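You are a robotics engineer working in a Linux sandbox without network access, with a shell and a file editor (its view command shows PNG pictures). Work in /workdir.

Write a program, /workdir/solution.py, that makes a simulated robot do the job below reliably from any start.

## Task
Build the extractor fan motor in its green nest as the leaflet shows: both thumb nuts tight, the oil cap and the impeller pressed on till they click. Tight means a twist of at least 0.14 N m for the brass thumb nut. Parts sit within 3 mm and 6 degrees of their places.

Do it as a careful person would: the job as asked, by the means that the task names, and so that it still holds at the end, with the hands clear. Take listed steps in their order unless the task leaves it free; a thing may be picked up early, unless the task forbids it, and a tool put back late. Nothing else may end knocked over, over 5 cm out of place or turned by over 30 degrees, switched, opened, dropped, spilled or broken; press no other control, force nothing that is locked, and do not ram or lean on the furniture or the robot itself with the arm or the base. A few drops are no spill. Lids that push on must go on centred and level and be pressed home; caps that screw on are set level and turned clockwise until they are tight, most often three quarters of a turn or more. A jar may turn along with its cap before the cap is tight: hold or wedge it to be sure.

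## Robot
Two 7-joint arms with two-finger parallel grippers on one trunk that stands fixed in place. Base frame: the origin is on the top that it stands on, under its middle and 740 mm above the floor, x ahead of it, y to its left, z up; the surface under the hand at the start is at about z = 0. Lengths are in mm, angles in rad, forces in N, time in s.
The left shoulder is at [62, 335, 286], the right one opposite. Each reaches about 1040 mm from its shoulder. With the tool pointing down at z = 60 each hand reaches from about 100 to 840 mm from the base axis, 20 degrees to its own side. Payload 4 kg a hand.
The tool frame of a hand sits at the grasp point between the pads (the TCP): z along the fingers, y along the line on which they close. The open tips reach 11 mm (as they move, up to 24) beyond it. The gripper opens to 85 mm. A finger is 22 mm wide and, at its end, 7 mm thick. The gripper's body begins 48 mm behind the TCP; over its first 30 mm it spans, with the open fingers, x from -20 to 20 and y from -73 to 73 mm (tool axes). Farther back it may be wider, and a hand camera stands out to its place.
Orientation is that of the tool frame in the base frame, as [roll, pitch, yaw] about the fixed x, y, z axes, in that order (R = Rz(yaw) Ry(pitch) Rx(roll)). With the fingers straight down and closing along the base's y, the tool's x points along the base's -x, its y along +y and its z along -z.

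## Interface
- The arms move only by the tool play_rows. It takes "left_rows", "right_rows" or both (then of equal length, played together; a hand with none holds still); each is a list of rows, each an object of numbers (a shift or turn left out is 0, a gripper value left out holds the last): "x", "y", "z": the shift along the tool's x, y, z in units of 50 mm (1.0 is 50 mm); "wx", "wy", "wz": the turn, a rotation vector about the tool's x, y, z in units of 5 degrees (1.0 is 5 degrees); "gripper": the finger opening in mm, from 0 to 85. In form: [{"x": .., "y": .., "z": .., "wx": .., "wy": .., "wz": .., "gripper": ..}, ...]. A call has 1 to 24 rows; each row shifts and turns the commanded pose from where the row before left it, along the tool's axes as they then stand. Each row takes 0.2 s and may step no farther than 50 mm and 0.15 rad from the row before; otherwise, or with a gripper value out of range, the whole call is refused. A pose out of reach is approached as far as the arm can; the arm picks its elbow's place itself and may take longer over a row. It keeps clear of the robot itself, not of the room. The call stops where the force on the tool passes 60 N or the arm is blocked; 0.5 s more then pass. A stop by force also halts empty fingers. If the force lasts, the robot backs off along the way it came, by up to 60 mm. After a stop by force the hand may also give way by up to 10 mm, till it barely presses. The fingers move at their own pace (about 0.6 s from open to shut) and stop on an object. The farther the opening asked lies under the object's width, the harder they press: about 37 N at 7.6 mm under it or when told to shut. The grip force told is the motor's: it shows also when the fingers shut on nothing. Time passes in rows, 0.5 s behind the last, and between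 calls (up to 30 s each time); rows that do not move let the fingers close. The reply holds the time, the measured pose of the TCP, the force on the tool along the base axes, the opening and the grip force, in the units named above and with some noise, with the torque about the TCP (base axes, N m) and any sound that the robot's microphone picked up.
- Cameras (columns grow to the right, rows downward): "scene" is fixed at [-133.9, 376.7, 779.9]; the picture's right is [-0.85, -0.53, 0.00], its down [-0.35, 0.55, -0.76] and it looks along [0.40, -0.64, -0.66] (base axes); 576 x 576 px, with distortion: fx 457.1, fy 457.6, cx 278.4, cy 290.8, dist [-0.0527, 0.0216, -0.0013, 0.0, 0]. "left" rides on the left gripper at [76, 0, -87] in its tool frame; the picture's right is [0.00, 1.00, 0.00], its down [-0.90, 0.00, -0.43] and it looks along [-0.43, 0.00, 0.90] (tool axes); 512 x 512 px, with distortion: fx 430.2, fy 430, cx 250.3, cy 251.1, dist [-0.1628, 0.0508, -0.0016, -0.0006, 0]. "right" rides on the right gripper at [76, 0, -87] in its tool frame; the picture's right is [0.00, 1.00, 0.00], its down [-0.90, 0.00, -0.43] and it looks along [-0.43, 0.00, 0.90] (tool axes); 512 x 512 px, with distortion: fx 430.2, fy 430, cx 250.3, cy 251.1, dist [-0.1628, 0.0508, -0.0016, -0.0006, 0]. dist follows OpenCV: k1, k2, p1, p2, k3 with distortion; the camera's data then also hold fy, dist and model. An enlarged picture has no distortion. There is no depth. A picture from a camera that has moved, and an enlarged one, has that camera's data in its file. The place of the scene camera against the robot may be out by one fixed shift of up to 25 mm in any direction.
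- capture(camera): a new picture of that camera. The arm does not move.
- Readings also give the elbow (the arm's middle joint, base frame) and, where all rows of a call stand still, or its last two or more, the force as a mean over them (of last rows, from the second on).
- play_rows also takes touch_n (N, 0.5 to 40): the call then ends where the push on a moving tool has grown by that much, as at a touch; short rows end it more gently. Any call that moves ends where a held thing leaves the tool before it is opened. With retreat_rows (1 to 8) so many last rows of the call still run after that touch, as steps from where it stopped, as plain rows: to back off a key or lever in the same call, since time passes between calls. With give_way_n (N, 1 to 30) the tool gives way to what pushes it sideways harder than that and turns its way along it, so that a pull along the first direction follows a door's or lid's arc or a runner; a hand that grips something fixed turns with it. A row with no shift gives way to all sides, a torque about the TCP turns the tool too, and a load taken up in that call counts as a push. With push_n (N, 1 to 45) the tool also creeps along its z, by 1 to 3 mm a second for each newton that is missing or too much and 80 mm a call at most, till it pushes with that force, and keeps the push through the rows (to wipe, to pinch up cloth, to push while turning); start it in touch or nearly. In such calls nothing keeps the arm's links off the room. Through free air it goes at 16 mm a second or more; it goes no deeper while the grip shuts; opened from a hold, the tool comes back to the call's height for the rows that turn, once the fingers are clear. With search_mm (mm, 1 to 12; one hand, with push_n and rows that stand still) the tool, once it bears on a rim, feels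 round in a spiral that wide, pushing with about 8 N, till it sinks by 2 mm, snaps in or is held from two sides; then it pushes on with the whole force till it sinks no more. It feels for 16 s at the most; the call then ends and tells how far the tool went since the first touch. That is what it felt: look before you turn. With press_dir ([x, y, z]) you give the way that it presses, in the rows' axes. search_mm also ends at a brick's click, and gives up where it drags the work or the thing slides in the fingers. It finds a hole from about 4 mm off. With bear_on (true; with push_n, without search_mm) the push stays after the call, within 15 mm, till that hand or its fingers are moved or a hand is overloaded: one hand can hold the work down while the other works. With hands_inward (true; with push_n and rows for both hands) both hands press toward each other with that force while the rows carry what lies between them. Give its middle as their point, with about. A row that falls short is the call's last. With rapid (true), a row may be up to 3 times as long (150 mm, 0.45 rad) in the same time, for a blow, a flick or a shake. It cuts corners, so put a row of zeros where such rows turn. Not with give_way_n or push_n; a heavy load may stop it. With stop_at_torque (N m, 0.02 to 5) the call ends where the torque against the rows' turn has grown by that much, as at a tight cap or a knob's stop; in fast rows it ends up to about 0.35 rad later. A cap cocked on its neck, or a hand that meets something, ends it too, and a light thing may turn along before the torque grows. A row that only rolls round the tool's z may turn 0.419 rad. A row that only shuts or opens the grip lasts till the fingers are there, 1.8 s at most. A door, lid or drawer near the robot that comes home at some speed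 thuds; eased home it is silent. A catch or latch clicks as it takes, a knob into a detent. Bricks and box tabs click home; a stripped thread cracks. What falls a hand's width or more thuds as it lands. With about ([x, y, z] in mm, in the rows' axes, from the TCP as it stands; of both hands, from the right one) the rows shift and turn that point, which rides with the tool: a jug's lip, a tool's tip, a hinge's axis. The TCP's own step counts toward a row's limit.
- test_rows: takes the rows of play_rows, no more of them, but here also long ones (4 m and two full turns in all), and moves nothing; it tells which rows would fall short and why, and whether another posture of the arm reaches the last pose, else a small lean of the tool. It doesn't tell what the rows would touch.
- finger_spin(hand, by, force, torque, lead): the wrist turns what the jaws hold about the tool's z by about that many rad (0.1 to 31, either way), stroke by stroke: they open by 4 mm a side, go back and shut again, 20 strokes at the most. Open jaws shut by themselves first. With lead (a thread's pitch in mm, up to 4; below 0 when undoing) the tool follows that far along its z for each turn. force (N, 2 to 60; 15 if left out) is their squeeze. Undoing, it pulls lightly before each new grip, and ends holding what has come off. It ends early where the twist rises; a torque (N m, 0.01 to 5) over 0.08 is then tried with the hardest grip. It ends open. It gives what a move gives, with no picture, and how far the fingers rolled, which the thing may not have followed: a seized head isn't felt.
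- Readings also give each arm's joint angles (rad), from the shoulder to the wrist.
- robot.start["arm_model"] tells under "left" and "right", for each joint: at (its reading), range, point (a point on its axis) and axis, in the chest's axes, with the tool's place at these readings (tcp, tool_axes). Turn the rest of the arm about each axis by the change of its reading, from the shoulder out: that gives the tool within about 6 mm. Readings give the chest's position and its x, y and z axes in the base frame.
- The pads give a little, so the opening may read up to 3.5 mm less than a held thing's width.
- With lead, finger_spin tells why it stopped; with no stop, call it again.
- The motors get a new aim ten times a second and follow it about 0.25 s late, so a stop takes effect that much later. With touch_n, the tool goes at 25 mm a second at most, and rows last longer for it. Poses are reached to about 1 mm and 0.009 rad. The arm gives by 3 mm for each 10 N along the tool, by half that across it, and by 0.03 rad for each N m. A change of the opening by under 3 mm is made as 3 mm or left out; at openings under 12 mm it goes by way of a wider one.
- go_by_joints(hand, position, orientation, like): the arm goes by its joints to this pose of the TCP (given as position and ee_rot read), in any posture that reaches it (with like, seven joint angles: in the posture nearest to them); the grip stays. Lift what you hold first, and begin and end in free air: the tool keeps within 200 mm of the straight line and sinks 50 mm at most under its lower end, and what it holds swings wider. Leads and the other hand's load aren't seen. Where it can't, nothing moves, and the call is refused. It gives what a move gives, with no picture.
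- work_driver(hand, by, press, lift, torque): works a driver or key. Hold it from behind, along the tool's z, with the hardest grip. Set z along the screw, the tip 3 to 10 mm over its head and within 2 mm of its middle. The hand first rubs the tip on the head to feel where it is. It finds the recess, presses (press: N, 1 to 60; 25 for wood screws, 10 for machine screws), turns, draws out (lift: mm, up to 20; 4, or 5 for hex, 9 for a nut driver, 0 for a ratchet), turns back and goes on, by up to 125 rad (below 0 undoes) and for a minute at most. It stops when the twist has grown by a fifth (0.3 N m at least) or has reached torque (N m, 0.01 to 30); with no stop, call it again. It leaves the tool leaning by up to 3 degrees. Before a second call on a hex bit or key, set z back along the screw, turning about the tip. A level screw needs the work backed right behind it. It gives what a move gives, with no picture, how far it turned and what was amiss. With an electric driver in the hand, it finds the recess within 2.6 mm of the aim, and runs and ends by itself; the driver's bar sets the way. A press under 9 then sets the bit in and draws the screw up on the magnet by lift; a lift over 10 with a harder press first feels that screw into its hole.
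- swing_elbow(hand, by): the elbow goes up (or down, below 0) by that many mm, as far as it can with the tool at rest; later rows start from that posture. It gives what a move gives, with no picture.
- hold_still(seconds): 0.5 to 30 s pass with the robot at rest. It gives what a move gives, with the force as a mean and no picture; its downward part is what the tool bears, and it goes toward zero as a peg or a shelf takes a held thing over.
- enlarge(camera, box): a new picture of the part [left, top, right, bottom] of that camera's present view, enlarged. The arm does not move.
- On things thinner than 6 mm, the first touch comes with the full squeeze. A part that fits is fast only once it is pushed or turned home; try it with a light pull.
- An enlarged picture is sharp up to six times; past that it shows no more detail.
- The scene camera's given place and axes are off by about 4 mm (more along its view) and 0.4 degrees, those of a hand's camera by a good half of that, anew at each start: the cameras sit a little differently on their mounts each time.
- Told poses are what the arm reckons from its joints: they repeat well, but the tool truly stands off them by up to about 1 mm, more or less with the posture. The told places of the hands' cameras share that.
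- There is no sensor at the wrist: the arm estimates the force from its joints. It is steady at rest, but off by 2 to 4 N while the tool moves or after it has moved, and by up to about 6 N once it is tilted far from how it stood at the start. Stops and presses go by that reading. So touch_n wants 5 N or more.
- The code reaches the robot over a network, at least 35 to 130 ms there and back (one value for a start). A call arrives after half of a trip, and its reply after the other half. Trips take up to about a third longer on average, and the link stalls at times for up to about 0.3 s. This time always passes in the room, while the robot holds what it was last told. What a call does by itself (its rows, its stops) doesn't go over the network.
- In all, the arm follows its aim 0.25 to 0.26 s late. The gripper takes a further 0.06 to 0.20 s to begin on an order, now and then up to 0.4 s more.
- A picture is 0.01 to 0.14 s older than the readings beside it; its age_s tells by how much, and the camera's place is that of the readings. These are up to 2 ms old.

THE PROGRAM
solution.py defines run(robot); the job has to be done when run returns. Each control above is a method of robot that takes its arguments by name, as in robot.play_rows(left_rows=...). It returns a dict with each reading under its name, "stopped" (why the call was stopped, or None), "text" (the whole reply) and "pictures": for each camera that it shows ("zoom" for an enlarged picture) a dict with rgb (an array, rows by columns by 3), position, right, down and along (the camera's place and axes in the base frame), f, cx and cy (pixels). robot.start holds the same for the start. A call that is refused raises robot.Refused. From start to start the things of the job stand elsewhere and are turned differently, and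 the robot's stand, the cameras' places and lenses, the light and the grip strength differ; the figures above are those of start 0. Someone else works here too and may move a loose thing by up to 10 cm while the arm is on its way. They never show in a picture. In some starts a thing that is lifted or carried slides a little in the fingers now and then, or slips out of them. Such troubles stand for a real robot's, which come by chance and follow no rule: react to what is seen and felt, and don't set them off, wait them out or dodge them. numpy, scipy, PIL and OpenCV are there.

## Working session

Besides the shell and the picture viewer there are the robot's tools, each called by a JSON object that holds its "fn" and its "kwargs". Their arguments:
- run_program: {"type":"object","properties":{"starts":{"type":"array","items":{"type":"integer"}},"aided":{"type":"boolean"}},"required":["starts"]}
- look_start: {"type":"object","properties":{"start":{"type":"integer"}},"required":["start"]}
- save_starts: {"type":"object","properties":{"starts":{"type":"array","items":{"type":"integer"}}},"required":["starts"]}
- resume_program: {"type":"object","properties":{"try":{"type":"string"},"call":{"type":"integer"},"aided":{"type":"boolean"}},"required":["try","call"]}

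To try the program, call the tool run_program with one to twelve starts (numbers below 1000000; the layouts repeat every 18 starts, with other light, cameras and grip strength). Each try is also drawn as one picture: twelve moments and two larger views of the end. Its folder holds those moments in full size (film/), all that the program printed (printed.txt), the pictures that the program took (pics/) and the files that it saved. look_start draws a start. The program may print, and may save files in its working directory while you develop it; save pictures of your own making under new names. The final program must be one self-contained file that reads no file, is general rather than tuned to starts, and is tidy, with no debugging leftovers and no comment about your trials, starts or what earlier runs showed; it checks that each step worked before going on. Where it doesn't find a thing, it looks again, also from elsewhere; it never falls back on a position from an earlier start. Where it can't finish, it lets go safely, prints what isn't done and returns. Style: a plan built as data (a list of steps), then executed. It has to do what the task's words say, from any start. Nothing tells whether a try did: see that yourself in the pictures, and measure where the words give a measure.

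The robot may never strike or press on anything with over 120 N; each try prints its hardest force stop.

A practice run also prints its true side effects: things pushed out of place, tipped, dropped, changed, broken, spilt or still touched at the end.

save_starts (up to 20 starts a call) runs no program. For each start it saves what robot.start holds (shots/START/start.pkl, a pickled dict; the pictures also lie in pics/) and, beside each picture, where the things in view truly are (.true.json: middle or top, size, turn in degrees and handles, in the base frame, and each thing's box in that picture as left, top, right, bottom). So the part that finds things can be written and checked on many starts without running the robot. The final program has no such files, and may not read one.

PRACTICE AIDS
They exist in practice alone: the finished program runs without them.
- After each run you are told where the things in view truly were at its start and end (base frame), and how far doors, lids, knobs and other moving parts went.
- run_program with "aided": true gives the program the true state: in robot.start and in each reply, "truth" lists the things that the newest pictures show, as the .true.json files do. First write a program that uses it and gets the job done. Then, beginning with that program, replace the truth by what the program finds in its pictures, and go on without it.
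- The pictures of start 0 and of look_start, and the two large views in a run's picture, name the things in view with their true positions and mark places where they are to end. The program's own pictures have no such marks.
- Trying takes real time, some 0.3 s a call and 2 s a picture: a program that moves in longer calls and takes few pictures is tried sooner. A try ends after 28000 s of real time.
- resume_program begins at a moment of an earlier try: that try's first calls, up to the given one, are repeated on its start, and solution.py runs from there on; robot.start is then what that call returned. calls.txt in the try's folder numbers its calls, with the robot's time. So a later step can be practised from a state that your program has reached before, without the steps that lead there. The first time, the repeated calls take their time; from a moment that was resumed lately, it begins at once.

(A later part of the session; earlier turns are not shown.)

```bash
cd /workdir; cat src/60_building.py
```

```text
# ---------------------------------------------------------------- the plan

@dataclass
class Step:
    """A part goes to place (mm) on the part of the step named by onto, and slides for the last entry mm of its way.

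    finish is 'set', 'screw' or 'press'; lean is how far the hand may lean from the part's axis.
    """
    name: str
    kind: Kind
    onto: str
    place: tuple
    entry: float
    finish: str = 'set'
    lean: float = 0.0
    on_shaft: bool = False
    short: float = 3.0


PLAN = [
    Step('studded bracket', BRACKET, 'nest', (0, 0, 10), 8, lean=0.35),
    Step('lower bush', BUSH, 'studded bracket', (0, 0, 3), 9, lean=0.35),
    Step('stator core', CORE, 'studded bracket', (0, 0, 26), 45.5, lean=0.35),
    Step('field coil', COIL, 'stator core', (0, 35, -7), 23, lean=0.35),
    Step('rotor', ROTOR, 'lower bush', (0, 0, 3), 36, lean=0.97),
    Step('spacer', SPACER, 'rotor', (0, 0, 39), 56, on_shaft=True),
    Step('bridge bracket', BRIDGE, 'studded bracket', (0, 0, 42), 45, lean=0.35, on_shaft=True),
    Step('first thumb nut', NUT, 'studded bracket', (STUD_X, 0, 61), 10, 'screw', short=7.3),
    Step('second thumb nut', NUT, 'studded bracket', (-STUD_X, 0, 61), 10, 'screw', short=7.3),
    Step('upper bush', BUSH, 'bridge bracket', (0, 0, 18), 41, on_shaft=True),
    Step('felt ring', FELT, 'upper bush', (0, 0, 17), 24, on_shaft=True),
    Step('oil cap', CAP, 'bridge bracket', (0, 0, 27), 32, 'press', on_shaft=True, short=5),
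    Step('impeller', IMPELLER, 'rotor', (0, 0, 83), 12, 'press', on_shaft=True, short=5),
]

LOOKOUTS = [(-1.15, 225, 390), (-0.85, 470, 345), (-0.3, 470, 345), (-0.3, 225, 390),
            (0.3, 470, 345), (0.85, 470, 345), (0.5, 225, 390), (1.15, 225, 390)]
OTHER_LOOKOUTS = [(bearing, 350, 370) for bearing in (1.0, 0.55, 0.0, -0.55, -1.0)]
HIGH, CLEAR, LOOK_GAP, NEAR, ATTEMPTS = 290.0, 180.0, 24.0, 45.0, 8
PITCH, STROKE, SNUG_TWIST, FULL_TWIST = 0.8, 4.5, 0.2, 0.27


# ---------------------------------------------------------------- doing it

class Builder:
    def __init__(self, robot):
        self.arms = [Arm(robot, 'right'), Arm(robot, 'left')]
        self.bench = Bench([(0, 0, 72)] + [(*arm.shoulder[:2], 52) for arm in self.arms])
        self.placed, self.searched = {}, []
        self.active, self.hold, self.lost_at, self.drags = self.arms[1], None, None, 0

    # ---- moving about

    def use(self, arm):
        """Gets the other hand out of the way."""
        if self.active is not arm:
            self.park()
            self.active = arm

    def park(self):
        self.visit(self.active, PARKED[self.active.side])

    def visit(self, arm, lookout):
        """Takes the open hand to a lookout. Once it is up, it goes by the joints, which sets the arm straight."""
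        self.use(arm)
        goal = arm.tool_at(*lookout)
        if arm.tool.p[2] < HIGH:
            with suppress(Trouble):
                self.travel(arm, goal, OPEN)
        if arm.tool.p[2] > CLEAR:
            with suppress(Trouble):
                arm.swing_to(goal)
        self.travel(arm, goal, OPEN)

    def travel(self, arm, goal, opening=None):
        """Takes the hand to the goal over what stands on the way; with a part in it, slowly and low."""
        self.use(arm)
        stride = 24.0 if self.hold else 48.0
        blocks = BODY + finger_blocks(*sorted([arm.width, opening or arm.width]))
        if self.hold:
            cloud = self.hold.held(self.hold.kind.shape.cloud)
            blocks.append(np.column_stack([cloud.min(0), cloud.max(0)]).ravel())
        points = np.vstack([self.bench.heaps] + [thing.cloud for thing in self.bench.things])

        def clear_height(tool):
            tool = tool.raised(12 + self.bench.tallest_near(tool.p) - lowest(tool, blocks))
            while clearance(tool, blocks, points) < 10 and tool.p[2] < 400:
                tool = tool.raised(8)
            return tool.p[2]

        route = arm.route(goal, stride)
        level = np.array([tool.p for tool in route])
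        needed = np.array([clear_height(tool) for tool in route])
        needed[-1] = max(needed[-1], goal.p[2])
        distances = np.linalg.norm((level[:, None] - level)[..., :2], axis=2)
        heights = (needed - np.maximum(distances - stride, 0)).max(1)
        heights[0] = max(heights[0], level[0, 2])
        if not self.hold:
            heights = np.maximum(heights, level[:, 2])
        arm.go(*map(arm.raised_to, route[::2], heights[::2]), goal, opening=opening, stride=stride)
        arm.raise_elbow()

    # ---- looking around

    def look_from(self, arm, lookouts):
        views = []
        for lookout in lookouts:
            with suppress(Trouble):
                self.visit(arm, lookout)
                views += [arm.picture(box) for box in ([0, 5, 300, 305], [212, 5, 512, 305])]
        if not views:
            raise Trouble(f'the {arm.side} arm does not get to where it should look from')
        return views

    def calibrate(self, arm):
        """Calibrates the arm's camera, against another background if need be."""
        for lookout in (PARKED[arm.side], *LOOKOUTS[2:4], OTHER_LOOKOUTS[2]):
            with suppress(Trouble):
                self.visit(arm, lookout)
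                if arm.calibrate():
                    return
        raise Trouble(f'the {arm.side} camera does not show its fingers clearly')

    def prepare(self):
        """Calibrates the cameras and surveys the table."""
        for arm in reversed(self.arms):
            arm.follow([arm.raised_to(arm.tool, max(arm.tool.p[2], HIGH + 45))])
            self.calibrate(arm)
        views = []
        for lookouts in (LOOKOUTS, OTHER_LOOKOUTS):
            views += self.look_from(self.arms[0], lookouts)
            self.bench.update(views)
            if self.bench.nest:
                self.placed['nest'] = self.bench.nest
                return
        raise Trouble('the nest is not to be seen')

    def lookouts_round(self, point, *offsets):
        """An arm and its lookouts at some (sideways, outward) offsets from a point, with the camera turned alike.

        Toward a far point the hand leans out.
        """
        arm = self.arms[int(point[1] > 0)]
        x, y, _ = point - arm.shoulder
        bearing, lookouts = math.atan2(y, x), []
        for sideways, outward in offsets:
            distance = np.clip(math.hypot(x, y) + outward, 225, 780)
            aside = np.clip(arm.outward * (bearing + sideways / distance), -1.25, 1.5) * arm.outward
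            lean = min(0, (480 - distance) / 700)
            lookouts.append((aside, min(distance, 480), 390 if distance < 300 else 345, 0, lean, bearing - aside))
        return arm, lookouts

    def inspect(self, kind, point):
        """Looks closely, from three sides, for a thing of that kind near a point; tells whether it is found."""
        arm, lookouts = self.lookouts_round(point, (-110, -40), (0, 90), (110, -40))
        corners = point + np.array(list(itertools.product((-1, 1), (-1, 1), (0, 0.5)))) * (NEAR + kind.size / 4)
        views = []
        for lookout in lookouts:
            self.visit(arm, lookout)
            views.append(arm.look_at(corners, 0))
        if self.bench.nest.views_of(views, 0.4):
            self.refit(self.bench.fixed, views, (2, 2, 1), 0.003, 0.01, span=4)
        return self.bench.identify(kind, views, point, NEAR)

    def settle_doubts(self, kind):
        for thing in [thing for thing in self.bench.loose if thing.kind is kind and thing.doubtful]:
            self.bench.loose.remove(thing)
            self.inspect(kind, thing.middle)

    def search(self, kind, near):
        """Looks for a missing thing: round where it was last, over the whole table, then closely, place by place.

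        A search that follows a fruitless one goes on to other places.
        """
        bench = self.bench

        def found_at(places, most):
            self.settle_doubts(kind)
            fresh = (place for place in places if bench.missing(kind)
                     and all(np.abs(place - other)[:2].max() > 0.6 * NEAR for other in self.searched))
            for place in itertools.islice(fresh, most):
                self.searched.append(place)
                self.inspect(kind, place)
            return not bench.missing(kind)

        bench.update(self.look_from(*self.lookouts_round(near, (-60, 45), (60, 45))))
        stages = [(bench.hunches[kind], 1), (bench.oddities(near, new=True), 2), ([near * (1, 1, 0)], 1)]
        if not any(found_at(*stage) for stage in stages):
            bench.update(self.look_from(self.arms[0], LOOKOUTS))
            grid = [bench.nest.pose(1.6 * NEAR * np.array([i, j + 0.2, 0])) for i in range(-4, 5) for j in range(-3, 3)]
            grid.sort(key=lambda place: np.linalg.norm(place - near))
            stages = [(bench.hunches[kind], 3), (bench.oddities(near, new=True), 4), (grid, 1),
                      (bench.oddities(near, new=False), 5), (grid, 13)]
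            if not any(found_at(*stage) for stage in stages):
                return
        self.searched = []

    def locate(self, kind):
        """The loose things of a kind, the one nearest to the nest first; they are looked for if none is known."""
        def known():
            return [thing for thing in self.bench.loose if thing.kind is kind]

        last = [thing.middle for thing in known()] + [self.bench.nest.middle]
        self.settle_doubts(kind)
        if not known():
            self.search(kind, last[0])
        if not known():
            raise Trouble(f'no {kind.name} is to be seen')
        return sorted(known(), key=lambda thing: np.linalg.norm(thing.middle - self.bench.nest.middle))

    # ---- picking up

    def lose_sight(self, thing, why):
        self.bench.loose.remove(thing)
        self.lost_at = thing.middle
        raise Trouble(why)

    def see_closely(self, arm, thing):
        """The thing's pose from near by."""
        view = arm.look_at(thing.cloud, 30)
        shape, covers = thing.kind.shape, [other.body for other in self.bench.things if other is not thing]
        resting = fit(shape, thing.pose, [view], (4, 4, 1.0), 0.002, 0.1, covers, span=8)
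        leaning = fit(shape, resting.pose, [view], (2, 2, 1.5), 0.15, 0.1, covers)
        seen = leaning if leaning.score > resting.score + 0.06 else resting
        if seen.score < (0.35 if Thing(thing.kind, seen.pose).has_its_colour([view]) else 0.43):
            self.lose_sight(thing, f'the {thing.kind.name} is no longer where it was')
        return seen.pose

    def pick(self, thing, hold):
        arm, tool = hold.arm, hold.tool_for(thing.pose)
        rise = max(50.0, thing.cloud[:, 2].max() - lowest(tool, finger_blocks(hold.opening, hold.opening)) + 20)
        self.travel(arm, tool.shifted(-rise * tool.R[:, 2]), hold.opening)
        thing.pose = self.see_closely(arm, thing)
        tool = hold.tool_for(thing.pose)
        above = tool.shifted(-(rise - 10) * tool.R[:, 2])
        arm.go(above)
        arm.follow([tool], stride=5.0, touch_n=9)
        if np.linalg.norm(arm.tool.p - tool.p) > 2.5:
            arm.follow([above], stride=12.0)
            self.lose_sight(thing, f'the fingers met something on their way to the {thing.kind.name}')
        arm.set_fingers(hold.grip.shut)
        if not hold.as_planned:
            arm.set_fingers(hold.opening)
            arm.follow([above], stride=12.0)
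            self.lose_sight(thing, f'the fingers did not close on the {thing.kind.name} as they should')
        self.bench.loose.remove(thing)
        self.hold, hold.tilt_at_pick = hold, thing.pose.tilt
        arm.go(arm.aim.raised(25), stride=12.0)
        self.check_grip()

    def check_grip(self):
        if not self.hold.as_planned:
            raise Trouble(f'the fingers no longer hold the {self.hold.kind.name} as they should')

    def see_held(self):
        """Finds how the thing really sits between the fingers; it may have slid or swung there."""
        hold, arm = self.hold, self.hold.arm
        self.check_grip()
        cloud = hold.pose(hold.kind.shape.cloud)
        view = arm.look_at(np.vstack([cloud, cloud - 6 * UP]), 16)
        seen = fit([hold.squashed], hold.pose, [view], 1.5, 0.02, 0.02, span=4)
        if seen.score < 0.5 or np.linalg.norm(seen.pose.p - hold.pose.p) > 2.5:
            slid = best(fit([hold.squashed], pose, [view], 2.5, 0.06, 0.06, span=5) for pose in hold.slid_poses())
            seen = slid if slid.score > seen.score + 0.03 else seen
        if seen.score < 0.33:
            raise Trouble(f'the {hold.kind.name} is not to be seen between the fingers')
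        hold.held = arm.tool.inverse() @ seen.pose

    def let_go(self):
        arm = self.active
        if self.hold:
            arm.set_fingers(max(arm.width, self.hold.grip.width) + 4)
            self.hold = None
        arm.go(arm.tool.raised(65), stride=20.0)

    def lay_down(self, pose):
        """Sets the held thing down by touch; where it can't be seen in the fingers, by touch alone."""
        hold, arm = self.hold, self.hold.arm
        self.travel(arm, hold.tool_for(pose.raised(30)))
        with suppress(Trouble):
            self.see_held()
            arm.go(hold.tool_for(pose.raised(6)))
        if not hold.on_something:
            raise Trouble(f'the {hold.kind.name} has left the fingers')
        arm.follow([hold.tool_for(pose.raised(-1.2))], stride=2.0, touch_n=7)
        self.bench.loose.append(Thing(hold.kind, pose, doubtful=max(hold.tilt_at_pick, pose.tilt) > 0.3))
        self.bench.spent.append(pose(hold.kind.shape.middle))
        self.let_go()

    def drag(self, thing):
        """Draws a thing that the fingers can't get round away from its neighbours."""
        way = way_to_drag(thing, self.arms, self.bench, self.drags)
        self.drags += 1
        if way is None:
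            raise Trouble(f'the hands cannot get at the {thing.kind.name}')
        arm, tool, shift = way
        self.travel(arm, tool.raised(45), TIP_GAP)
        before, thing.pose = thing.middle, self.see_closely(arm, thing)
        tool = tool.shifted(thing.middle - before)
        arm.go(tool.raised(8))
        thing.doubtful = True
        arm.follow([tool.raised(-4)], stride=2.0, touch_n=6)
        arm.follow([arm.aim.shifted(shift)], stride=3.0, push_n=7)
        thing.pose = thing.pose.shifted(0.75 * shift)
        arm.go(arm.tool.raised(40), stride=12.0)

    def fetch(self, step):
        """Picks the step's part up so that it can go to its seat, by way of the table if need be; gives the seat."""
        tries = itertools.count()

        def direct(thing):
            if next(tries) > 250:
                raise Trouble(f'there is no way to bring the {step.name} to its place')
            return way_to_seat(thing, self.seat(step), step.lean, self.arms, self.bench)

        for _ in range(6):
            things = self.locate(step.kind)
            for thing in things:
                if way := direct(thing):
                    self.pick(thing, way[0])
                    return way[1]
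            for moves, thing in itertools.product((1, 2, 3), things):
                if way := way_round(thing, direct, moves, self.arms, self.bench):
                    self.pick(thing, way[0])
                    self.lay_down(way[1])
                    break
            else:
                self.drag(things[0])
        raise Trouble(f'the {step.kind.name} will not lie so that it can be taken')

    # ---- building in

    def seat(self, step):
        base = self.placed[step.onto]
        return standing(*base.pose(step.place), (base if base.kind.folds else self.bench.nest).pose.yaw)

    def held_covers(self):
        return [(self.hold.kind.shape, self.hold.pose)] if self.hold else []

    def refit(self, things, views, slack, tilt, spin, span=0.0, pivot=None, covers=()):
        """Moves some things as one to where the views show them; gives the score."""
        first = things[0].pose
        covers = [*covers, *self.held_covers(), *(other.body for other in self.bench.fixed if other not in things)]
        seen = fit([(thing.kind.shape, first.inverse() @ thing.pose) for thing in things], first, views,
                   slack, tilt, spin, covers, span, pivot)
        if seen.score > 0.25:
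            for thing in things:
                thing.pose = seen.pose @ first.inverse() @ thing.pose
        return seen.score

    def see_assembly(self, arm, covers=()):
        """Corrects where the nest and all in it stand, as this arm reckons from where it is now."""
        bench = self.bench
        view = arm.look_at(np.vstack([thing.cloud for thing in bench.fixed]))
        if self.refit(bench.fixed, [view], (2, 2, 1), 0.003, 0.01, span=4, covers=covers) <= 0.25:
            raise Trouble('the nest is not clearly to be seen')
        if bench.built:
            view = arm.look_at(np.vstack([thing.cloud for thing in bench.built]))
            self.refit(bench.built, [view], (0.5, 0.5, 0.05), 0.002, 0.01, covers=covers)

    def see_shaft(self, arm):
        """Where the shaft's top end stands: the rotor may lean in its bush."""
        rotor = self.placed['rotor']
        view = arm.look_at(rotor.pose(SHAFT_END.cloud), 20)
        seen = fit(SHAFT_END, rotor.pose, [view], (2, 2, 0.05), 0.01, 0.01, self.held_covers(), span=4)
        return (seen.pose if seen.score > 0.4 else rotor.pose)((0, 0, SHAFT_TOP))

    def insert(self, step, seat):
        """Takes the held part over its seat, lines it up by sight and lets it down by touch."""
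        hold, arm = self.hold, self.hold.arm
        turned = standing(0, 0, 0, (self.seat(step).inverse() @ seat).yaw)
        self.travel(arm, hold.tool_for(seat.raised(step.entry + LOOK_GAP)))
        arm.heard = ''
        for _ in range(3):
            for gaps in ([9], [6.5, 4.5, 2.5]):
                self.see_held()
                room = hold.room(seat, self.bench.obstacles(seat.p), hold.grip.width + 3)
                if hold.lean > step.lean + 0.3 or room < -1:
                    raise Trouble(f'the {step.name} has shifted too far in the fingers')
                self.see_assembly(arm)
                seat = self.seat(step) @ turned
                if len(gaps) == 1:
                    aside = (self.see_shaft(arm) - seat.p) * (1, 1, 0) if step.on_shaft else 0
                mouth = seat.raised(step.entry).shifted(aside)
                for gap in gaps:
                    arm.go(hold.tool_for(mouth.raised(gap)), stride=12.0)
            path = [mouth.raised(-4), seat.raised(step.entry - 9)] if step.on_shaft else []
            if self.slide_down(seat, [pose for pose in path if pose.p[2] > seat.p[2]], step.short):
                return hold.pose
            arm.go(arm.aim.raised(step.entry + LOOK_GAP - (hold.pose.p[2] - seat.p[2])), stride=10.0)
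        raise Trouble(f'the {step.name} does not go into its place')

    def slide_down(self, seat, path, short):
        """Lowers the part along the path till it is at most short of the seat; on a rim it feels for the hole."""
        hold, arm = self.hold, self.hold.arm

        def gap():
            self.check_grip()
            return hold.pose.p[2] - seat.p[2]

        for _ in range(4):
            ahead = [pose for pose in path if pose.p[2] < hold.pose.p[2] - 1] + [seat.raised(-4)]
            arm.follow([hold.tool_for(pose) for pose in ahead], stride=2.5, touch_n=7)
            met = gap()
            for options in ({}, {'search_mm': 3}):
                if gap() > max(short, met - 2):
                    arm.push(10, **options)
            if not short < gap() < met - 2:
                return gap() <= short and apart(hold.pose.p, seat.p) < 4
            arm.follow([arm.aim.raised(1.5)])
        return False

    def screw(self, step, nut):
        """Runs the nut down in light strokes, with the hand on the stud's axis, and then tightens it."""
        arm, width, seat = self.active, step.kind.grips[0].width, self.seat(step)
        arm.set_fingers(width + 7)
        self.hold, spin = None, arm.posture(arm.tool)[5]
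        arm.go(arm.upright([*nut.p[:2], seat.p[2] + 10.5 + tip_reach(width)], spin), stride=12.0)
        arm.roll(spin - STROKE / 2)
        for _ in range(math.ceil(2 * math.pi * (nut.p[2] - seat.p[2]) / PITCH / STROKE)):
            arm.roll(STROKE, width - 3)
            if arm.width < width - 2:
                raise Trouble('the nut is no longer between the fingers')
            arm.roll(-STROKE, width + 6)
        for _ in range(4):
            reply = arm.call('finger_spin', by=6.0, force=15.0, torque=SNUG_TWIST, lead=PITCH)
            if 'twist' in (reply['stopped'] or ''):
                arm.call('finger_spin', by=0.7, force=15.0, torque=FULL_TWIST)
                return
        raise Trouble('the nut does not come tight')

    def press(self, step, pose):
        """Pushes the part home till it clicks: in the grip at first, then with the finger tips on its top."""
        def clicked():
            return 'snap' in arm.heard or 'click' in arm.heard

        arm, seat = self.active, self.seat(step)
        if self.hold and not clicked():
            arm.push(16, rows=10)
        if not clicked():
            height = seat.p[2] + step.short + step.kind.shape.high[2] + tip_reach(TIP_GAP) + 4
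            top = arm.upright([*pose.p[:2], height], arm.posture(arm.tool)[5])
            if self.hold:
                self.let_go()
            arm.set_fingers(TIP_GAP)
            arm.go(top)
            arm.follow([top.raised(-step.short - 6)], stride=2.5, touch_n=7)
        for force in (22, 30, 40):
            if not clicked():
                arm.push(force, rows=10)
        if not clicked():
            raise Trouble('it does not click')

    def confirm(self, step, pose):
        """Checks by sight that the part sits in its place, and takes it for built in."""
        arm, seat = self.active, self.seat(step)
        turned = standing(0, 0, 0, step.kind.folds and (seat.inverse() @ pose).yaw)
        thing = Thing(step.kind, seat @ turned)
        self.see_assembly(arm, [thing.body])
        thing.pose = self.seat(step) @ turned
        views = [arm.look_at(thing.cloud, 20)]
        score = self.refit([thing], views, (0.6, 0.6, 1.0), 0.02, 0.02, span=3)
        offs = [self.seat(step).inverse() @ like for like in like_poses(step.kind, thing.pose)]
        off = min(offs, key=lambda off: abs(off.yaw))
        if score < 0.4 or np.linalg.norm(off.p) > 2.5 or off.tilt > 0.08 or step.kind.folds and abs(off.yaw) > 0.09:
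            raise Trouble(f'the {step.name} does not sit in its place')
        thing.pose = self.seat(step) @ standing(*off.p[:2], 0, off.yaw)
        self.refit([thing], views, (0.5, 0.5, 0.02), 0.001, 0.01)
        self.bench.built.append(thing)
        self.placed[step.name] = thing

    # ---- setting things right

    def free_hand(self):
        """Takes the hand up and lays aside what it still holds."""
        arm, hold = self.active, self.hold
        arm.refresh()
        if hold and not hold.on_something:
            self.lost_at, self.hold = hold.pose.p, None
        if not self.hold:
            arm.set_fingers(arm.width + 4)
        rise = 25 if hold and apart(arm.tool.p, self.bench.nest.middle) > 110 else 150
        arm.unhindered(arm.follow([arm.tool.raised(np.clip(CLEAR + 10 - arm.tool.p[2], 2, rise))], stride=12.0))
        if self.hold:
            with suppress(Trouble):
                self.see_held()
            way = next(ways_to_lay(Thing(hold.kind, hold.pose), [hold], self.bench, hold.kind.rests), None)
            if way is None:
                raise Trouble(f'there is no place to lay the {hold.kind.name} down')
            self.lay_down(way[1])

    def find_in_place(self, step):
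        """The part's pose if it is on its way down to its seat, or there; else None."""
        arm, seat, shape = self.arms[0], self.seat(step), step.kind.shape
        self.travel(arm, arm.upright(seat.p + UP * (step.entry + shape.high[2] + 55)), OPEN)
        self.see_assembly(arm)
        seat = self.seat(step)
        view = arm.look_at(np.vstack([seat(shape.cloud), seat.raised(step.entry)(shape.cloud)]), 16)
        covers = [thing.body for thing in self.bench.fixed]
        seen = best(fit(shape, seat.raised(height), [view], (0.5, 0.5, 2), 0.02, 0.02, covers)
                    for height in np.arange(0, step.entry, 2.5))
        return seen.pose if seen.score > 0.45 and seen.pose.p[2] > seat.p[2] - 2.5 else None

    def recover(self, step):
        """Frees the hand after a mishap and looks for the part; gives its pose if it is in its place."""
        self.free_hand()
        if self.active.askew:
            self.park()
        near, self.lost_at = self.seat(step).p if self.lost_at is None else self.lost_at, None
        if self.bench.missing(step.kind) and apart(near, self.seat(step).p) < 25:
            if pose := self.find_in_place(step):
                if pose.p[2] - self.seat(step).p[2] < step.short:
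                    return pose
                self.bench.loose.append(Thing(step.kind, pose))
        if self.bench.missing(step.kind):
            self.search(step.kind, near)
        return None

    # ---- the steps

    def carry_out(self, step):
        self.bench.spent, self.searched, self.drags = [], [], 0
        for attempt in range(ATTEMPTS):
            try:
                pose = self.recover(step) if attempt else None
                pose = pose or self.insert(step, self.fetch(step))
                if step.finish != 'set':
                    getattr(self, step.finish)(step, pose)
                self.let_go()
                self.confirm(step, pose)
                return
            except Trouble as trouble:
                print(f'{step.name}: {trouble}')
        raise Trouble(f'the {step.name} could not be built in')

    def stand_down(self):
        """Leaves the hands empty and clear of the work."""
        for _ in range(3):
            with suppress(Trouble):
                if self.hold:
                    self.free_hand()
                self.park()
                return


def run(robot):
    builder = Builder(robot)
    try:
        builder.prepare()
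        for step in PLAN:
            builder.carry_out(step)
    except Exception as trouble:
        print(f'Stopped: {trouble}.')
    builder.stand_down()
    undone = [step.name for step in PLAN if step.name not in builder.placed]
    print(f'Not built in: {", ".join(undone)}.' if undone else 'The motor is built.')
```

```bash
cd /workdir; ls runs/044_start407; tail -60 runs/044_start407/log.txt | cut -c1-220; cat dev/full.py; cat dev/dbg.py
```

```text
calls.txt
film
film.png
fit001.jpg
fit001.pkl
fit002.jpg
fit002.pkl
fit003.jpg
fit003.pkl
fit004.jpg
fit004.pkl
fit005.jpg
fit005.pkl
fit006.jpg
fit006.pkl
fit007.jpg
fit007.pkl
fit008.jpg
fit008.pkl
fit009.jpg
fit009.pkl
fit010.jpg
fit010.pkl
fit011.jpg
fit011.pkl
fit012.jpg
fit012.pkl
fit013.jpg
fit013.pkl
fit014.jpg
fit014.pkl
fit015.jpg
fit015.pkl
fit016.jpg
fit016.pkl
fit017.jpg
fit017.pkl
fit018.jpg
fit018.pkl
fit019.jpg
fit019.pkl
fit020.jpg
fit020.pkl
fit021.jpg
fit021.pkl
fit022.jpg
fit022.pkl
fit023.jpg
fit023.pkl
fit024.jpg
fit024.pkl
fit025.jpg
fit025.pkl
fit026.jpg
fit026.pkl
fit027.jpg
fit027.pkl
fit028.jpg
fit028.pkl
fit029.jpg
fit029.pkl
fit030.jpg
fit030.pkl
fit031.jpg
fit031.pkl
fit032.jpg
fit032.pkl
fit033.jpg
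fit033.pkl
fit034.jpg
fit034.pkl
fit035.jpg
fit035.pkl
fit036.jpg
fit036.pkl
fit037.jpg
fit037.pkl
fit038.jpg
fit038.pkl
fit039.jpg
fit039.pkl
fit040.jpg
fit040.pkl
fit041.jpg
fit041.pkl
fit042.jpg
fit042.pkl
fit043.jpg
fit043.pkl
fit044.jpg
fit044.pkl
fit045.jpg
fit045.pkl
fit046.jpg
fit046.pkl
fit047.jpg
fit047.pkl
fit048.jpg
fit048.pkl
fit049.jpg
fit049.pkl
fit050.jpg
fit050.pkl
fit051.jpg
fit051.pkl
fit052.jpg
fit052.pkl
fit053.jpg
fit053.pkl
fit054.jpg
fit054.pkl
fit055.jpg
fit055.pkl
fit056.jpg
fit056.pkl
fit057.jpg
fit057.pkl
fit058.jpg
fit058.pkl
fit059.jpg
fit059.pkl
fit060.jpg
fit060.pkl
fit061.jpg
fit061.pkl
fit062.jpg
fit062.pkl
fit063.jpg
fit063.pkl
fit064.jpg
fit064.pkl
fit065.jpg
fit065.pkl
fit066.jpg
fit066.pkl
fit067.jpg
fit067.pkl
fit068.jpg
fit068.pkl
fit069.jpg
fit069.pkl
fit070.jpg
fit070.pkl
fit071.jpg
fit071.pkl
fit072.jpg
fit072.pkl
fit073.jpg
fit073.pkl
fit074.jpg
fit074.pkl
fit075.jpg
fit075.pkl
fit076.jpg
fit076.pkl
fit077.jpg
fit077.pkl
fit078.jpg
fit078.pkl
fit079.jpg
fit079.pkl
fit080.jpg
fit080.pkl
fit081.jpg
fit081.pkl
fit082.jpg
fit082.pkl
fit083.jpg
fit083.pkl
fit084.jpg
fit084.pkl
fit085.jpg
fit085.pkl
fit086.jpg
fit086.pkl
fit087.jpg
fit087.pkl
fit088.jpg
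fit088.pkl
fit089.jpg
fit089.pkl
fit090.jpg
fit090.pkl
fit091.jpg
fit091.pkl
fit092.jpg
fit092.pkl
fit093.jpg
fit093.pkl
fit094.jpg
fit094.pkl
fit095.jpg
fit095.pkl
fit096.jpg
fit096.pkl
fit097.jpg
fit097.pkl
fit098.jpg
fit098.pkl
fit099.jpg
fit099.pkl
fit100.jpg
fit100.pkl
fit101.jpg
fit101.pkl
fit102.jpg
fit102.pkl
fit103.jpg
fit103.pkl
fit104.jpg
fit104.pkl
fit105.jpg
fit105.pkl
fit106.jpg
fit106.pkl
fit107.jpg
fit107.pkl
fit108.jpg
fit108.pkl
fit109.jpg
fit109.pkl
fit110.jpg
fit110.pkl
fit111.jpg
fit111.pkl
fit112.jpg
fit112.pkl
fit113.jpg
fit113.pkl
fit114.jpg
fit114.pkl
fit115.jpg
fit115.pkl
fit116.jpg
fit116.pkl
fit117.jpg
fit117.pkl
fit118.jpg
fit118.pkl
fit119.jpg
fit119.pkl
fit120.jpg
fit120.pkl
fit121.jpg
fit121.pkl
fit122.jpg
fit122.pkl
fit123.jpg
fit123.pkl
fit124.jpg
fit124.pkl
fit125.jpg
fit125.pkl
fit126.jpg
fit126.pkl
fit127.jpg
fit127.pkl
fit128.jpg
fit128.pkl
fit129.jpg
fit129.pkl
fit130.jpg
fit130.pkl
fit131.jpg
fit131.pkl
fit132.jpg
fit132.pkl
fit133.jpg
fit133.pkl
fit134.jpg
fit134.pkl
fit135.jpg
fit135.pkl
fit136.jpg
fit136.pkl
fit137.jpg
fit137.pkl
fit138.jpg
fit138.pkl
fit139.jpg
fit139.pkl
fit140.jpg
fit140.pkl
fit141.jpg
fit141.pkl
fit142.jpg
fit142.pkl
fit143.jpg
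fit143.pkl
fit144.jpg
fit144.pkl
fit145.jpg
fit145.pkl
fit146.jpg
fit146.pkl
fit147.jpg
fit147.pkl
fit148.jpg
fit148.pkl
fit149.jpg
fit149.pkl
fit150.jpg
fit150.pkl
fit151.jpg
fit151.pkl
fit152.jpg
fit152.pkl
fit153.jpg
fit153.pkl
fit154.jpg
fit154.pkl
fit155.jpg
fit155.pkl
fit156.jpg
fit156.pkl
fit157.jpg
fit157.pkl
fit158.jpg
fit158.pkl
fit159.jpg
fit159.pkl
fit160.jpg
fit160.pkl
fit161.jpg
fit161.pkl
fit162.jpg
fit162.pkl
fit163.jpg
fit163.pkl
fit164.jpg
fit164.pkl
fit165.jpg
fit165.pkl
fit166.jpg
fit166.pkl
fit167.jpg
fit167.pkl
fit168.jpg
fit168.pkl
fit169.jpg
fit169.pkl
fit170.jpg
fit170.pkl
fit171.jpg
fit171.pkl
fit172.jpg
fit172.pkl
fit173.jpg
fit173.pkl
fit174.jpg
fit174.pkl
fit175.jpg
fit175.pkl
fit176.jpg
fit176.pkl
fit177.jpg
fit177.pkl
fit178.jpg
fit178.pkl
fit179.jpg
fit179.pkl
fit180.jpg
fit180.pkl
fit181.jpg
fit181.pkl
fit182.jpg
fit182.pkl
fit183.jpg
fit183.pkl
fit184.jpg
fit184.pkl
fit185.jpg
fit185.pkl
fit186.jpg
fit186.pkl
fit187.jpg
fit187.pkl
fit188.jpg
fit188.pkl
fit189.jpg
fit189.pkl
fit190.jpg
fit190.pkl
fit191.jpg
fit191.pkl
fit192.jpg
fit192.pkl
fit193.jpg
fit193.pkl
fit194.jpg
fit194.pkl
fit195.jpg
fit195.pkl
fit196.jpg
fit196.pkl
fit197.jpg
fit197.pkl
fit198.jpg
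fit198.pkl
fit199.jpg
fit199.pkl
fit200.jpg
fit200.pkl
fit201.jpg
fit201.pkl
fit202.jpg
fit202.pkl
fit203.jpg
fit203.pkl
fit204.jpg
fit204.pkl
fit205.jpg
fit205.pkl
fit206.jpg
fit206.pkl
fit207.jpg
fit207.pkl
fit208.jpg
fit208.pkl
fit209.jpg
fit209.pkl
fit210.jpg
fit210.pkl
fit211.jpg
fit211.pkl
fit212.jpg
fit212.pkl
fit213.jpg
fit213.pkl
fit214.jpg
fit214.pkl
fit215.jpg
fit215.pkl
fit216.jpg
fit216.pkl
fit217.jpg
fit217.pkl
fit218.jpg
fit218.pkl
fit219.jpg
fit219.pkl
fit220.jpg
fit220.pkl
fit221.jpg
fit221.pkl
fit222.jpg
fit222.pkl
fit223.jpg
fit223.pkl
fit224.jpg
fit224.pkl
fit225.jpg
fit225.pkl
fit226.jpg
fit226.pkl
fit227.jpg
fit227.pkl
fit228.jpg
fit228.pkl
log.txt
pics
printed.txt
solution.py
state104.pkl
state128.pkl
state155.pkl
state179.pkl
state204.pkl
state232.pkl
state278.pkl
state338.pkl
state365.pkl
state403.pkl
state429.pkl
state44.pkl
state80.pkl
sv0.pkl
sv1.pkl
sv10.pkl
sv11.pkl
sv12.pkl
sv13.pkl
sv14.pkl
sv15.pkl
sv2.pkl
sv3.pkl
sv4.pkl
sv5.pkl
sv6.pkl
sv7.pkl
sv8.pkl
sv9.pkl
  fit196 see_held felt ring score 0.67 moved [ 0.04 -0.1  -0.09] turned [-0.   -0.05 -0.1 ] at [ 324.76 -354.62  121.04]
  fit197 see_assembly nest+10 score 0.63 moved [0.06 0.07 0.01] turned [0.02 0.01 0.04] at [ 325.6  -354.34    0.43]
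  fit198 see_assembly studded bracket+9 score 0.59 moved [ 0.09 -0.01  0.01] turned [-0.02 -0.04 -0.05] at [ 325.45 -354.44   10.68]
   hover [ 0.34 -0.07 26.85]
  t=664.3 row 14 (right hand): the force on the tool changed by as much as was asked
   gap True [-0.38  0.08 -0.65]
confirm felt ring [1363s]
  fit199 see_assembly nest+10 score 0.63 moved [-0.02 -0.04 -0.05] turned [ 0.02 -0.05  0.04] at [ 325.6  -354.38    0.37]
  fit200 see_assembly studded bracket+9 score 0.57 moved [-0.01 -0.06  0.  ] turned [-0.   -0.03 -0.03] at [ 325.44 -354.55   10.62]
  fit201 confirm felt ring score 0.75 moved [-0.17 -0.09 -0.1 ] turned [-0.19 -0.49 -0.04] at [ 324.59 -354.64   87.52]
  fit202 confirm felt ring score 0.73 moved [-0.02  0.02 -0.  ] turned [-0.   -0.03 -0.  ] at [ 324.57 -354.61   87.62]
   confirm felt ring 0.0 [ 0.08 -0.15 -0.  ]
#### checkpoint 403 oil cap
pick oil cap at [ 312. -192.    9.] tilt 0 right lean 0 w 24.8 open 36.8 [1369s]
  fit203 see_closely oil cap score 0.80 moved [-1.19  0.14  0.5 ] turned [ 0.02 -0.02 -0.79] at [ 310.45 -191.65    0.37]
  fit204 see_closely oil cap score 0.79 moved [ 0.02 -0.06 -0.01] turned [-0.31 -0.13 -2.93] at [ 310.49 -191.76    0.36]
insert oil cap [1381s]
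  fit205 see_held oil cap score 0.74 moved [0.33 0.13 0.53] turned [ 0.1  -0.43  0.  ] at [ 325.01 -354.52  136.3 ]
  fit206 see_assembly nest+11 score 0.62 moved [ 0.54 -0.53 -0.3 ] turned [-0.07  0.2   0.05] at [ 326.08 -354.94    0.12]
  fit207 see_assembly studded bracket+10 score 0.58 moved [-0.16 -0.02  0.  ] turned [-0.06  0.1  -0.11] at [ 325.74 -355.15   10.37]
  fit208 see_shaft shaft end score 0.75 moved [-0.15  0.07  0.01] turned [-0.18 -0.42  0.  ] at [ 325.98 -355.24   16.38]
  fit209 see_held oil cap score 0.75 moved [-0.26  0.06  0.15] turned [0.05 0.01 0.  ] at [ 325.14 -354.55  120.55]
  fit210 see_assembly nest+11 score 0.62 moved [-0.25  0.1   0.05] turned [0.02 0.1  0.08] at [ 325.79 -354.86    0.19]
  fit211 see_assembly studded bracket+10 score 0.56 moved [-0.12  0.1  -0.  ] turned [-0.04  0.06 -0.03] at [ 325.32 -355.     10.44]
   hover [ 0.12 -0.31 34.41]
  t=690.2 row 17 (right hand): the force on the tool changed by as much as was asked
   gap True [0.42 0.19 1.01]
press oil cap [1422s]
  t=692.7 heard: snap
confirm oil cap [1443s]
  fit212 see_assembly nest+11 score 0.61 moved [ 0.26 -0.19 -0.09] turned [ 0.07 -0.02  0.11] at [ 326.06 -355.05    0.1 ]
  fit213 see_assembly studded bracket+10 score 0.57 moved [-0.08 -0.04  0.  ] turned [-0.05 -0.03  0.03] at [ 325.53 -355.27   10.35]
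  fit214 confirm oil cap score 0.71 moved [0.3  0.17 0.28] turned [ 0.11 -0.05 -0.05] at [ 325.57 -354.75   79.63]
  fit215 confirm oil cap score 0.70 moved [-0.07  0.08  0.  ] turned [ 0.01 -0.01  0.  ] at [ 325.51 -354.67   79.36]
   confirm oil cap 0.0 [-0.27  0.24  0.  ]
#### checkpoint 429 impeller
pick impeller at [ 480. -434.   12.] tilt 0 right lean 0 w 18 open 30 [1448s]
  fit216 see_closely impeller score 0.72 moved [-0.4   0.5   0.44] turned [ 0.   -0.02 -0.23] at [ 478.49 -433.89    0.51]
  fit217 see_closely impeller score 0.72 moved [ 0.01 -0.    0.03] turned [ 0.01 -0.06 -0.  ] at [ 478.51 -433.89    0.55]
insert impeller [1459s]
  fit218 see_held impeller score 0.59 moved [ 0.2   0.32 -0.26] turned [ 0.54 -0.12  0.27] at [ 325.9  -355.01  135.63]
  fit219 see_assembly nest+12 score 0.62 moved [-0.65  0.59  0.07] turned [ 0.07 -0.05 -0.06] at [ 325.43 -354.43    0.15]
  fit220 see_assembly studded bracket+11 score 0.53 moved [ 0.04 -0.16 -0.  ] turned [ 0.02 -0.04  0.1 ] at [ 324.95 -354.8    10.4 ]
  fit221 see_shaft shaft end score 0.00 moved [0. 0. 0.] turned [0. 0. 0.] at [ 324.71 -354.71   16.4 ]
  fit222 see_held impeller score 0.58 moved [ 0.45 -0.1  -0.35] turned [-0.    0.02 -0.12] at [ 325.52 -354.53  120.58]
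  fit223 see_assembly nest+12 score 0.62 moved [0.2  0.03 0.1 ] turned [-0.07 -0.04 -0.02] at [ 325.64 -354.42    0.24]
  fit224 see_assembly studded bracket+11 score 0.53 moved [ 0.05 -0.08  0.  ] turned [ 0.01 -0.04  0.12] at [ 325.23 -354.86   10.5 ]
   hover [ 0.18  0.04 14.68]
  t=719.3 row 9 (right hand): the force on the tool changed by as much as was asked
   gap True [0.52 0.2  1.18]
press impeller [1490s]
  t=729.9 row 5 (right hand): the force on the tool changed by as much as was asked
  t=732.4 heard: snap
confirm impeller [1531s]
  fit225 see_assembly nest+12 score 0.61 moved [-0.04 -0.22 -0.23] turned [-0.02  0.09  0.  ] at [ 325.57 -354.65    0.03]
  fit226 see_assembly studded bracket+11 score 0.50 moved [-0.05 -0.06 -0.01] turned [0.06 0.06 0.06] at [ 325.1  -355.1    10.28]
  fit227 confirm impeller score 0.67 moved [0.21 0.27 0.62] turned [-0.12 -0.21  4.76] at [ 325.55 -354.97   99.89]
  fit228 confirm impeller score 0.65 moved [-0.26  0.1   0.01] turned [-0.01 -0.    0.03] at [ 325.29 -354.87   99.28]
   confirm impeller 0.0 [-0.22 -0.04  0.01]
!! The motor is built.

# ---- development main
LAST = 13
_carry = Builder.carry_out
def carry_out(self, step):
    _truth['t0'] = time.time(); checkpoint(self, step.name)
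    try: _carry(self, step)
    except Trouble: raise
    except Exception:
        import traceback; log(traceback.format_exc()); _print('CRASH'); raise
Builder.carry_out = carry_out
_print = print
def print(*a):
    log('!!', *a)
    if str(a[0]).startswith(('Stopped', 'Not')): _print(str(a[0])[:90])
_send = Arm.send
def send(self, control, **k):
    if time.time() - _truth.get('t0', time.time()) > 620 or time.time() - _t0 > 2500: raise RuntimeError('out of time')
    r = _send(self, control, **k)
    if control == 'enlarge':
        _truth['now'] = r.get('truth') or []
        for t in _truth['now']: _truth.setdefault('all', []).append(t)
    if control == 'play_rows' and r[self.side + '_gripper_force'] > _truth.get('grip', 0) + 3 and r[self.side + '_grip_width'] > 8:
        _truth['grip'] = r[self.side + '_gripper_force']; log('   grip force', _truth['grip'])
    return r
Arm.send = send
_recover = Builder.recover
def recover(self, step):
    checkpoint(self, 'recover ' + step.name); log('   hand at', self.active.tool.p)
    _truth['all'] = []
    try: return _recover(self, step)
    finally:
        seen = {(t['name'], *t['centre'], t['tilt']) for t in _truth['all'] if step.kind.name.split()[-1] in t['name'] and 'block' not in t['name']}
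        if seen: log('   truth', seen)
Builder.recover = recover
_run = run
def run(robot):
    del PLAN[LAST:]
    try: _run(_Counted(robot))
    except Exception:
        import traceback; log(traceback.format_exc()); _print('CRASH')

# ---- development hooks
import pickle, time, sys
np.set_printoptions(precision=2, suppress=True, linewidth=200)
_fit, _n, _log = fit, [0], open('log.txt', 'w')
_last, _cands, _cal = [''], [], []
def log(*a):
    line = ' '.join(map(str, a))
    if line != _last[0]: _log.write(line + '\n'); _log.flush()
    _last[0] = line
def keep(name, view, **more):
    pickle.dump(dict(rgb=view.rgb, p=view.camera.p, R=view.camera.R, f=view.f, c=view.centre, **more), open(name+'.pkl','wb'))
def fit(bodies, pose, views, slack, tilt, spin, covers=(), span=0.0, pivot=None, rough=False):
    r = _fit(bodies, pose, views, slack, tilt, spin, covers, span, pivot, rough)
    who = sys._getframe(1).f_code.co_name
    if who == '<genexpr>' or who == '<listcomp>': who = sys._getframe(3).f_code.co_name
    if who == 'refit': who = sys._getframe(2).f_code.co_name
    names = [sys._getframe(k).f_code.co_name for k in range(1, 4)]
    if 'settled' in names: _cands.append(r); return r
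    if 'calibrate' in names: _cal.append(r.score); return r
    if who not in ('check', 'calibrate', 'best', 'identify'):
        _n[0] += 1
        B = [(bodies, Pose())] if isinstance(bodies, Shape) else bodies
        name = next((k.name for k in KINDS if k.shape is B[0][0]), 'shaft end') + (f'+{len(B)-1}' if len(B) > 1 else '')
        log(f'  fit{_n[0]:03d} {who} {name} score {r.score:.2f} moved', r.pose(B[0][0].middle) - pose(B[0][0].middle), 'turned', np.degrees(turn_of(r.pose.R @ pose.R.T)), 'at', r.pose.p)
        v = views[0]
        im = cv2.resize((255*(v.rgb[:, :, ::-1]/255.)**.8).astype(np.uint8), None, fx=1.5, fy=1.5, interpolation=cv2.INTER_CUBIC)
        pts, _ = v.visible([(s, r.pose @ p) for s, p in B], covers)
        for u in (v.project(pts)+.5)*1.5-.5:
            i, j = int(round(u[0])), int(round(u[1])); im[j:j+2, i:i+2] = (255, 0, 255)
        cv2.imwrite(f'fit{_n[0]:03d}.jpg', im)
        names = [next((k.name for k in KINDS if k.shape is s), None) for s, _ in B]
        tool = v.covers[0][1] if v.covers else Pose()
        keep(f'fit{_n[0]:03d}', v, tool=(tool.p, tool.R), w=_w[0], start=(pose.p, pose.R), end=(r.pose.p, r.pose.R), bodies=[(n, p.p, p.R) for n, (_, p) in zip(names, B)],
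             covers=[(next((k.name for k in KINDS if k.shape is s), None), p.p, p.R) for s, p in covers])
    return r
_w, _read, _t = [85.], Arm.read, {}
def read(self, reply):
    _read(self, reply); _w[0] = self.width
    if reply.get('stopped'): log(f'  t={reply["t"]:.1f}', reply['stopped'].split(';')[0][11:90])
    for line in reply['text'].splitlines():
        if 'sound' in line or 'heard' in line: log(f'  t={reply["t"]:.1f}', line)
    return reply
Arm.read = read
def traced(cls, name):
    f = getattr(cls, name)
    def g(self, *a, **k):
        t = time.time()
        what = [getattr(x, 'name', None) or getattr(getattr(x, 'kind', None), 'name', '') for x in a]
        more = ''
        for x in a:
            if isinstance(x, Hold): more += f' {x.arm.side} lean {math.degrees(x.lean):.0f} w {x.grip.width} open {x.opening}'
            if isinstance(x, np.ndarray): more += f' {x.round()}'
            if isinstance(x, Thing): more += f' at {x.middle.round()} tilt {math.degrees(x.pose.tilt):.0f}'
        log(f'{name} {what[0] if what else ""}{more} [{t-_t0:.0f}s]')
        return f(self, *a, **k)
    setattr(cls, name, g)
_t0 = time.time()
for _name in ('pick', 'lay_down', 'insert', 'search', 'inspect', 'drag', 'prepare', 'recover', 'screw', 'press', 'confirm'):
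    if hasattr(Builder, _name): traced(Builder, _name)
_calibrate = Arm.calibrate
def calibrate(self):
    _cal.clear(); r = _calibrate(self); log('   calibrate', self.side, round(max(_cal), 2), self.mount.p); return r
Arm.calibrate = calibrate
_slide = Builder.slide_down
def slide_down(self, seat, path, short):
    log('   hover', self.hold.pose.p - seat.p); r = _slide(self, seat, path, short); log('   gap', r, self.hold.pose.p - seat.p); return r
Builder.slide_down = slide_down
_confirm = Builder.confirm
def confirm(self, step, pose):
    _confirm(self, step, pose); off = self.seat(step).inverse() @ self.placed[step.name].pose
    log('   confirm', step.name, '0.0', off.p)
Builder.confirm = confirm
_update, _u = Bench.update, [0]
def update(self, views):
    _u[0] += 1
    for k, v in enumerate(views): keep(f'sv{k}' if _u[0] == 1 else f'look{_u[0]}_{k}', v)
    before = list(self.things)
    _update(self, views)
    log('  update: new', [(t.kind.name, t.middle.round().tolist(), round(math.degrees(t.pose.tilt))) for t in self.things if t not in before] if _u[0] > 1 else '', 'gone', [t.kind.name for t in before if t not in self.things], 'missing', [k.name for k in KINDS if self.missing(k)])
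Bench.update = update

_identify, _i = Bench.identify, [0]
def identify(self, kind, views, centre, reach):
    _i[0] += 1; t = time.time()
    true = [(x['centre'], x['tilt'], x['yaw']) for x in _truth.get('now', []) if kind.name.split()[-1] in x['name'] and 'block' not in x['name'] and np.linalg.norm((x['centre'] - centre)[:2]) < 110]
    for k, v in enumerate(views): keep(f'id{_i[0]:02d}_{k}', v, kind=kind.name, centre=centre, true=true, things=[(x.kind.name, x.pose.p, x.pose.R, x in self.fixed) for x in self.things])
    r = _identify(self, kind, views, centre, reach)
    top = sorted(_cands, key=lambda s: -s.evidence)[:1]; _cands.clear()
    log(f'  id{_i[0]:02d} {r}', [(s.pose(kind.shape.middle).round().tolist(), round(math.degrees(s.pose.tilt)), round(s.score, 2)) for s in top], 'true', true, f'{time.time()-t:.0f}s')
    return r
Bench.identify = identify
_truth = {}
def _named():
    g = globals(); out = {}
    for k in KINDS:
        out[('kind', k.name)] = k
        for i, x in enumerate(k.grips): out[('grip', k.name, i)] = x
    for s in PLAN: out[('step', s.name)] = s
    for n, c in g.items():
        if isinstance(c, type) and c.__module__ == Pose.__module__: out[('class', n)] = c
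    return out
class _Counted:
    def __init__(self, robot, n=0): self._r, self._n = robot, n
    def __getattr__(self, name):
        f = getattr(self._r, name)
        if not callable(f) or isinstance(f, type): return f
        def g(*a, **k):
            r = f(*a, **k); self._n += 1; return r
        return g
def checkpoint(b, note=''):
    robot = b.arms[0].robot; ids = {id(v): k for k, v in _named().items()}; ids[id(robot)] = ('robot',)
    class P(pickle.Pickler):
        def persistent_id(self, o): return ids.get(id(o))
    ground, b.bench.ground = b.bench.ground, None
    with open(f'state{robot._n}.pkl', 'wb') as f: P(f).dump(b)
    b.bench.ground = ground
    log(f'#### checkpoint {robot._n} {note}')
def restore(robot, path):
    robot = _Counted(robot, int(path.split('state')[-1][:-4])); names = _named(); names[('robot',)] = robot
    class U(pickle.Unpickler):
        def persistent_load(self, k): return names[k]
    b = U(open(path, 'rb')).load(); b.bench.ground = Bench([]).ground; _u[0] = 1
    return b
```

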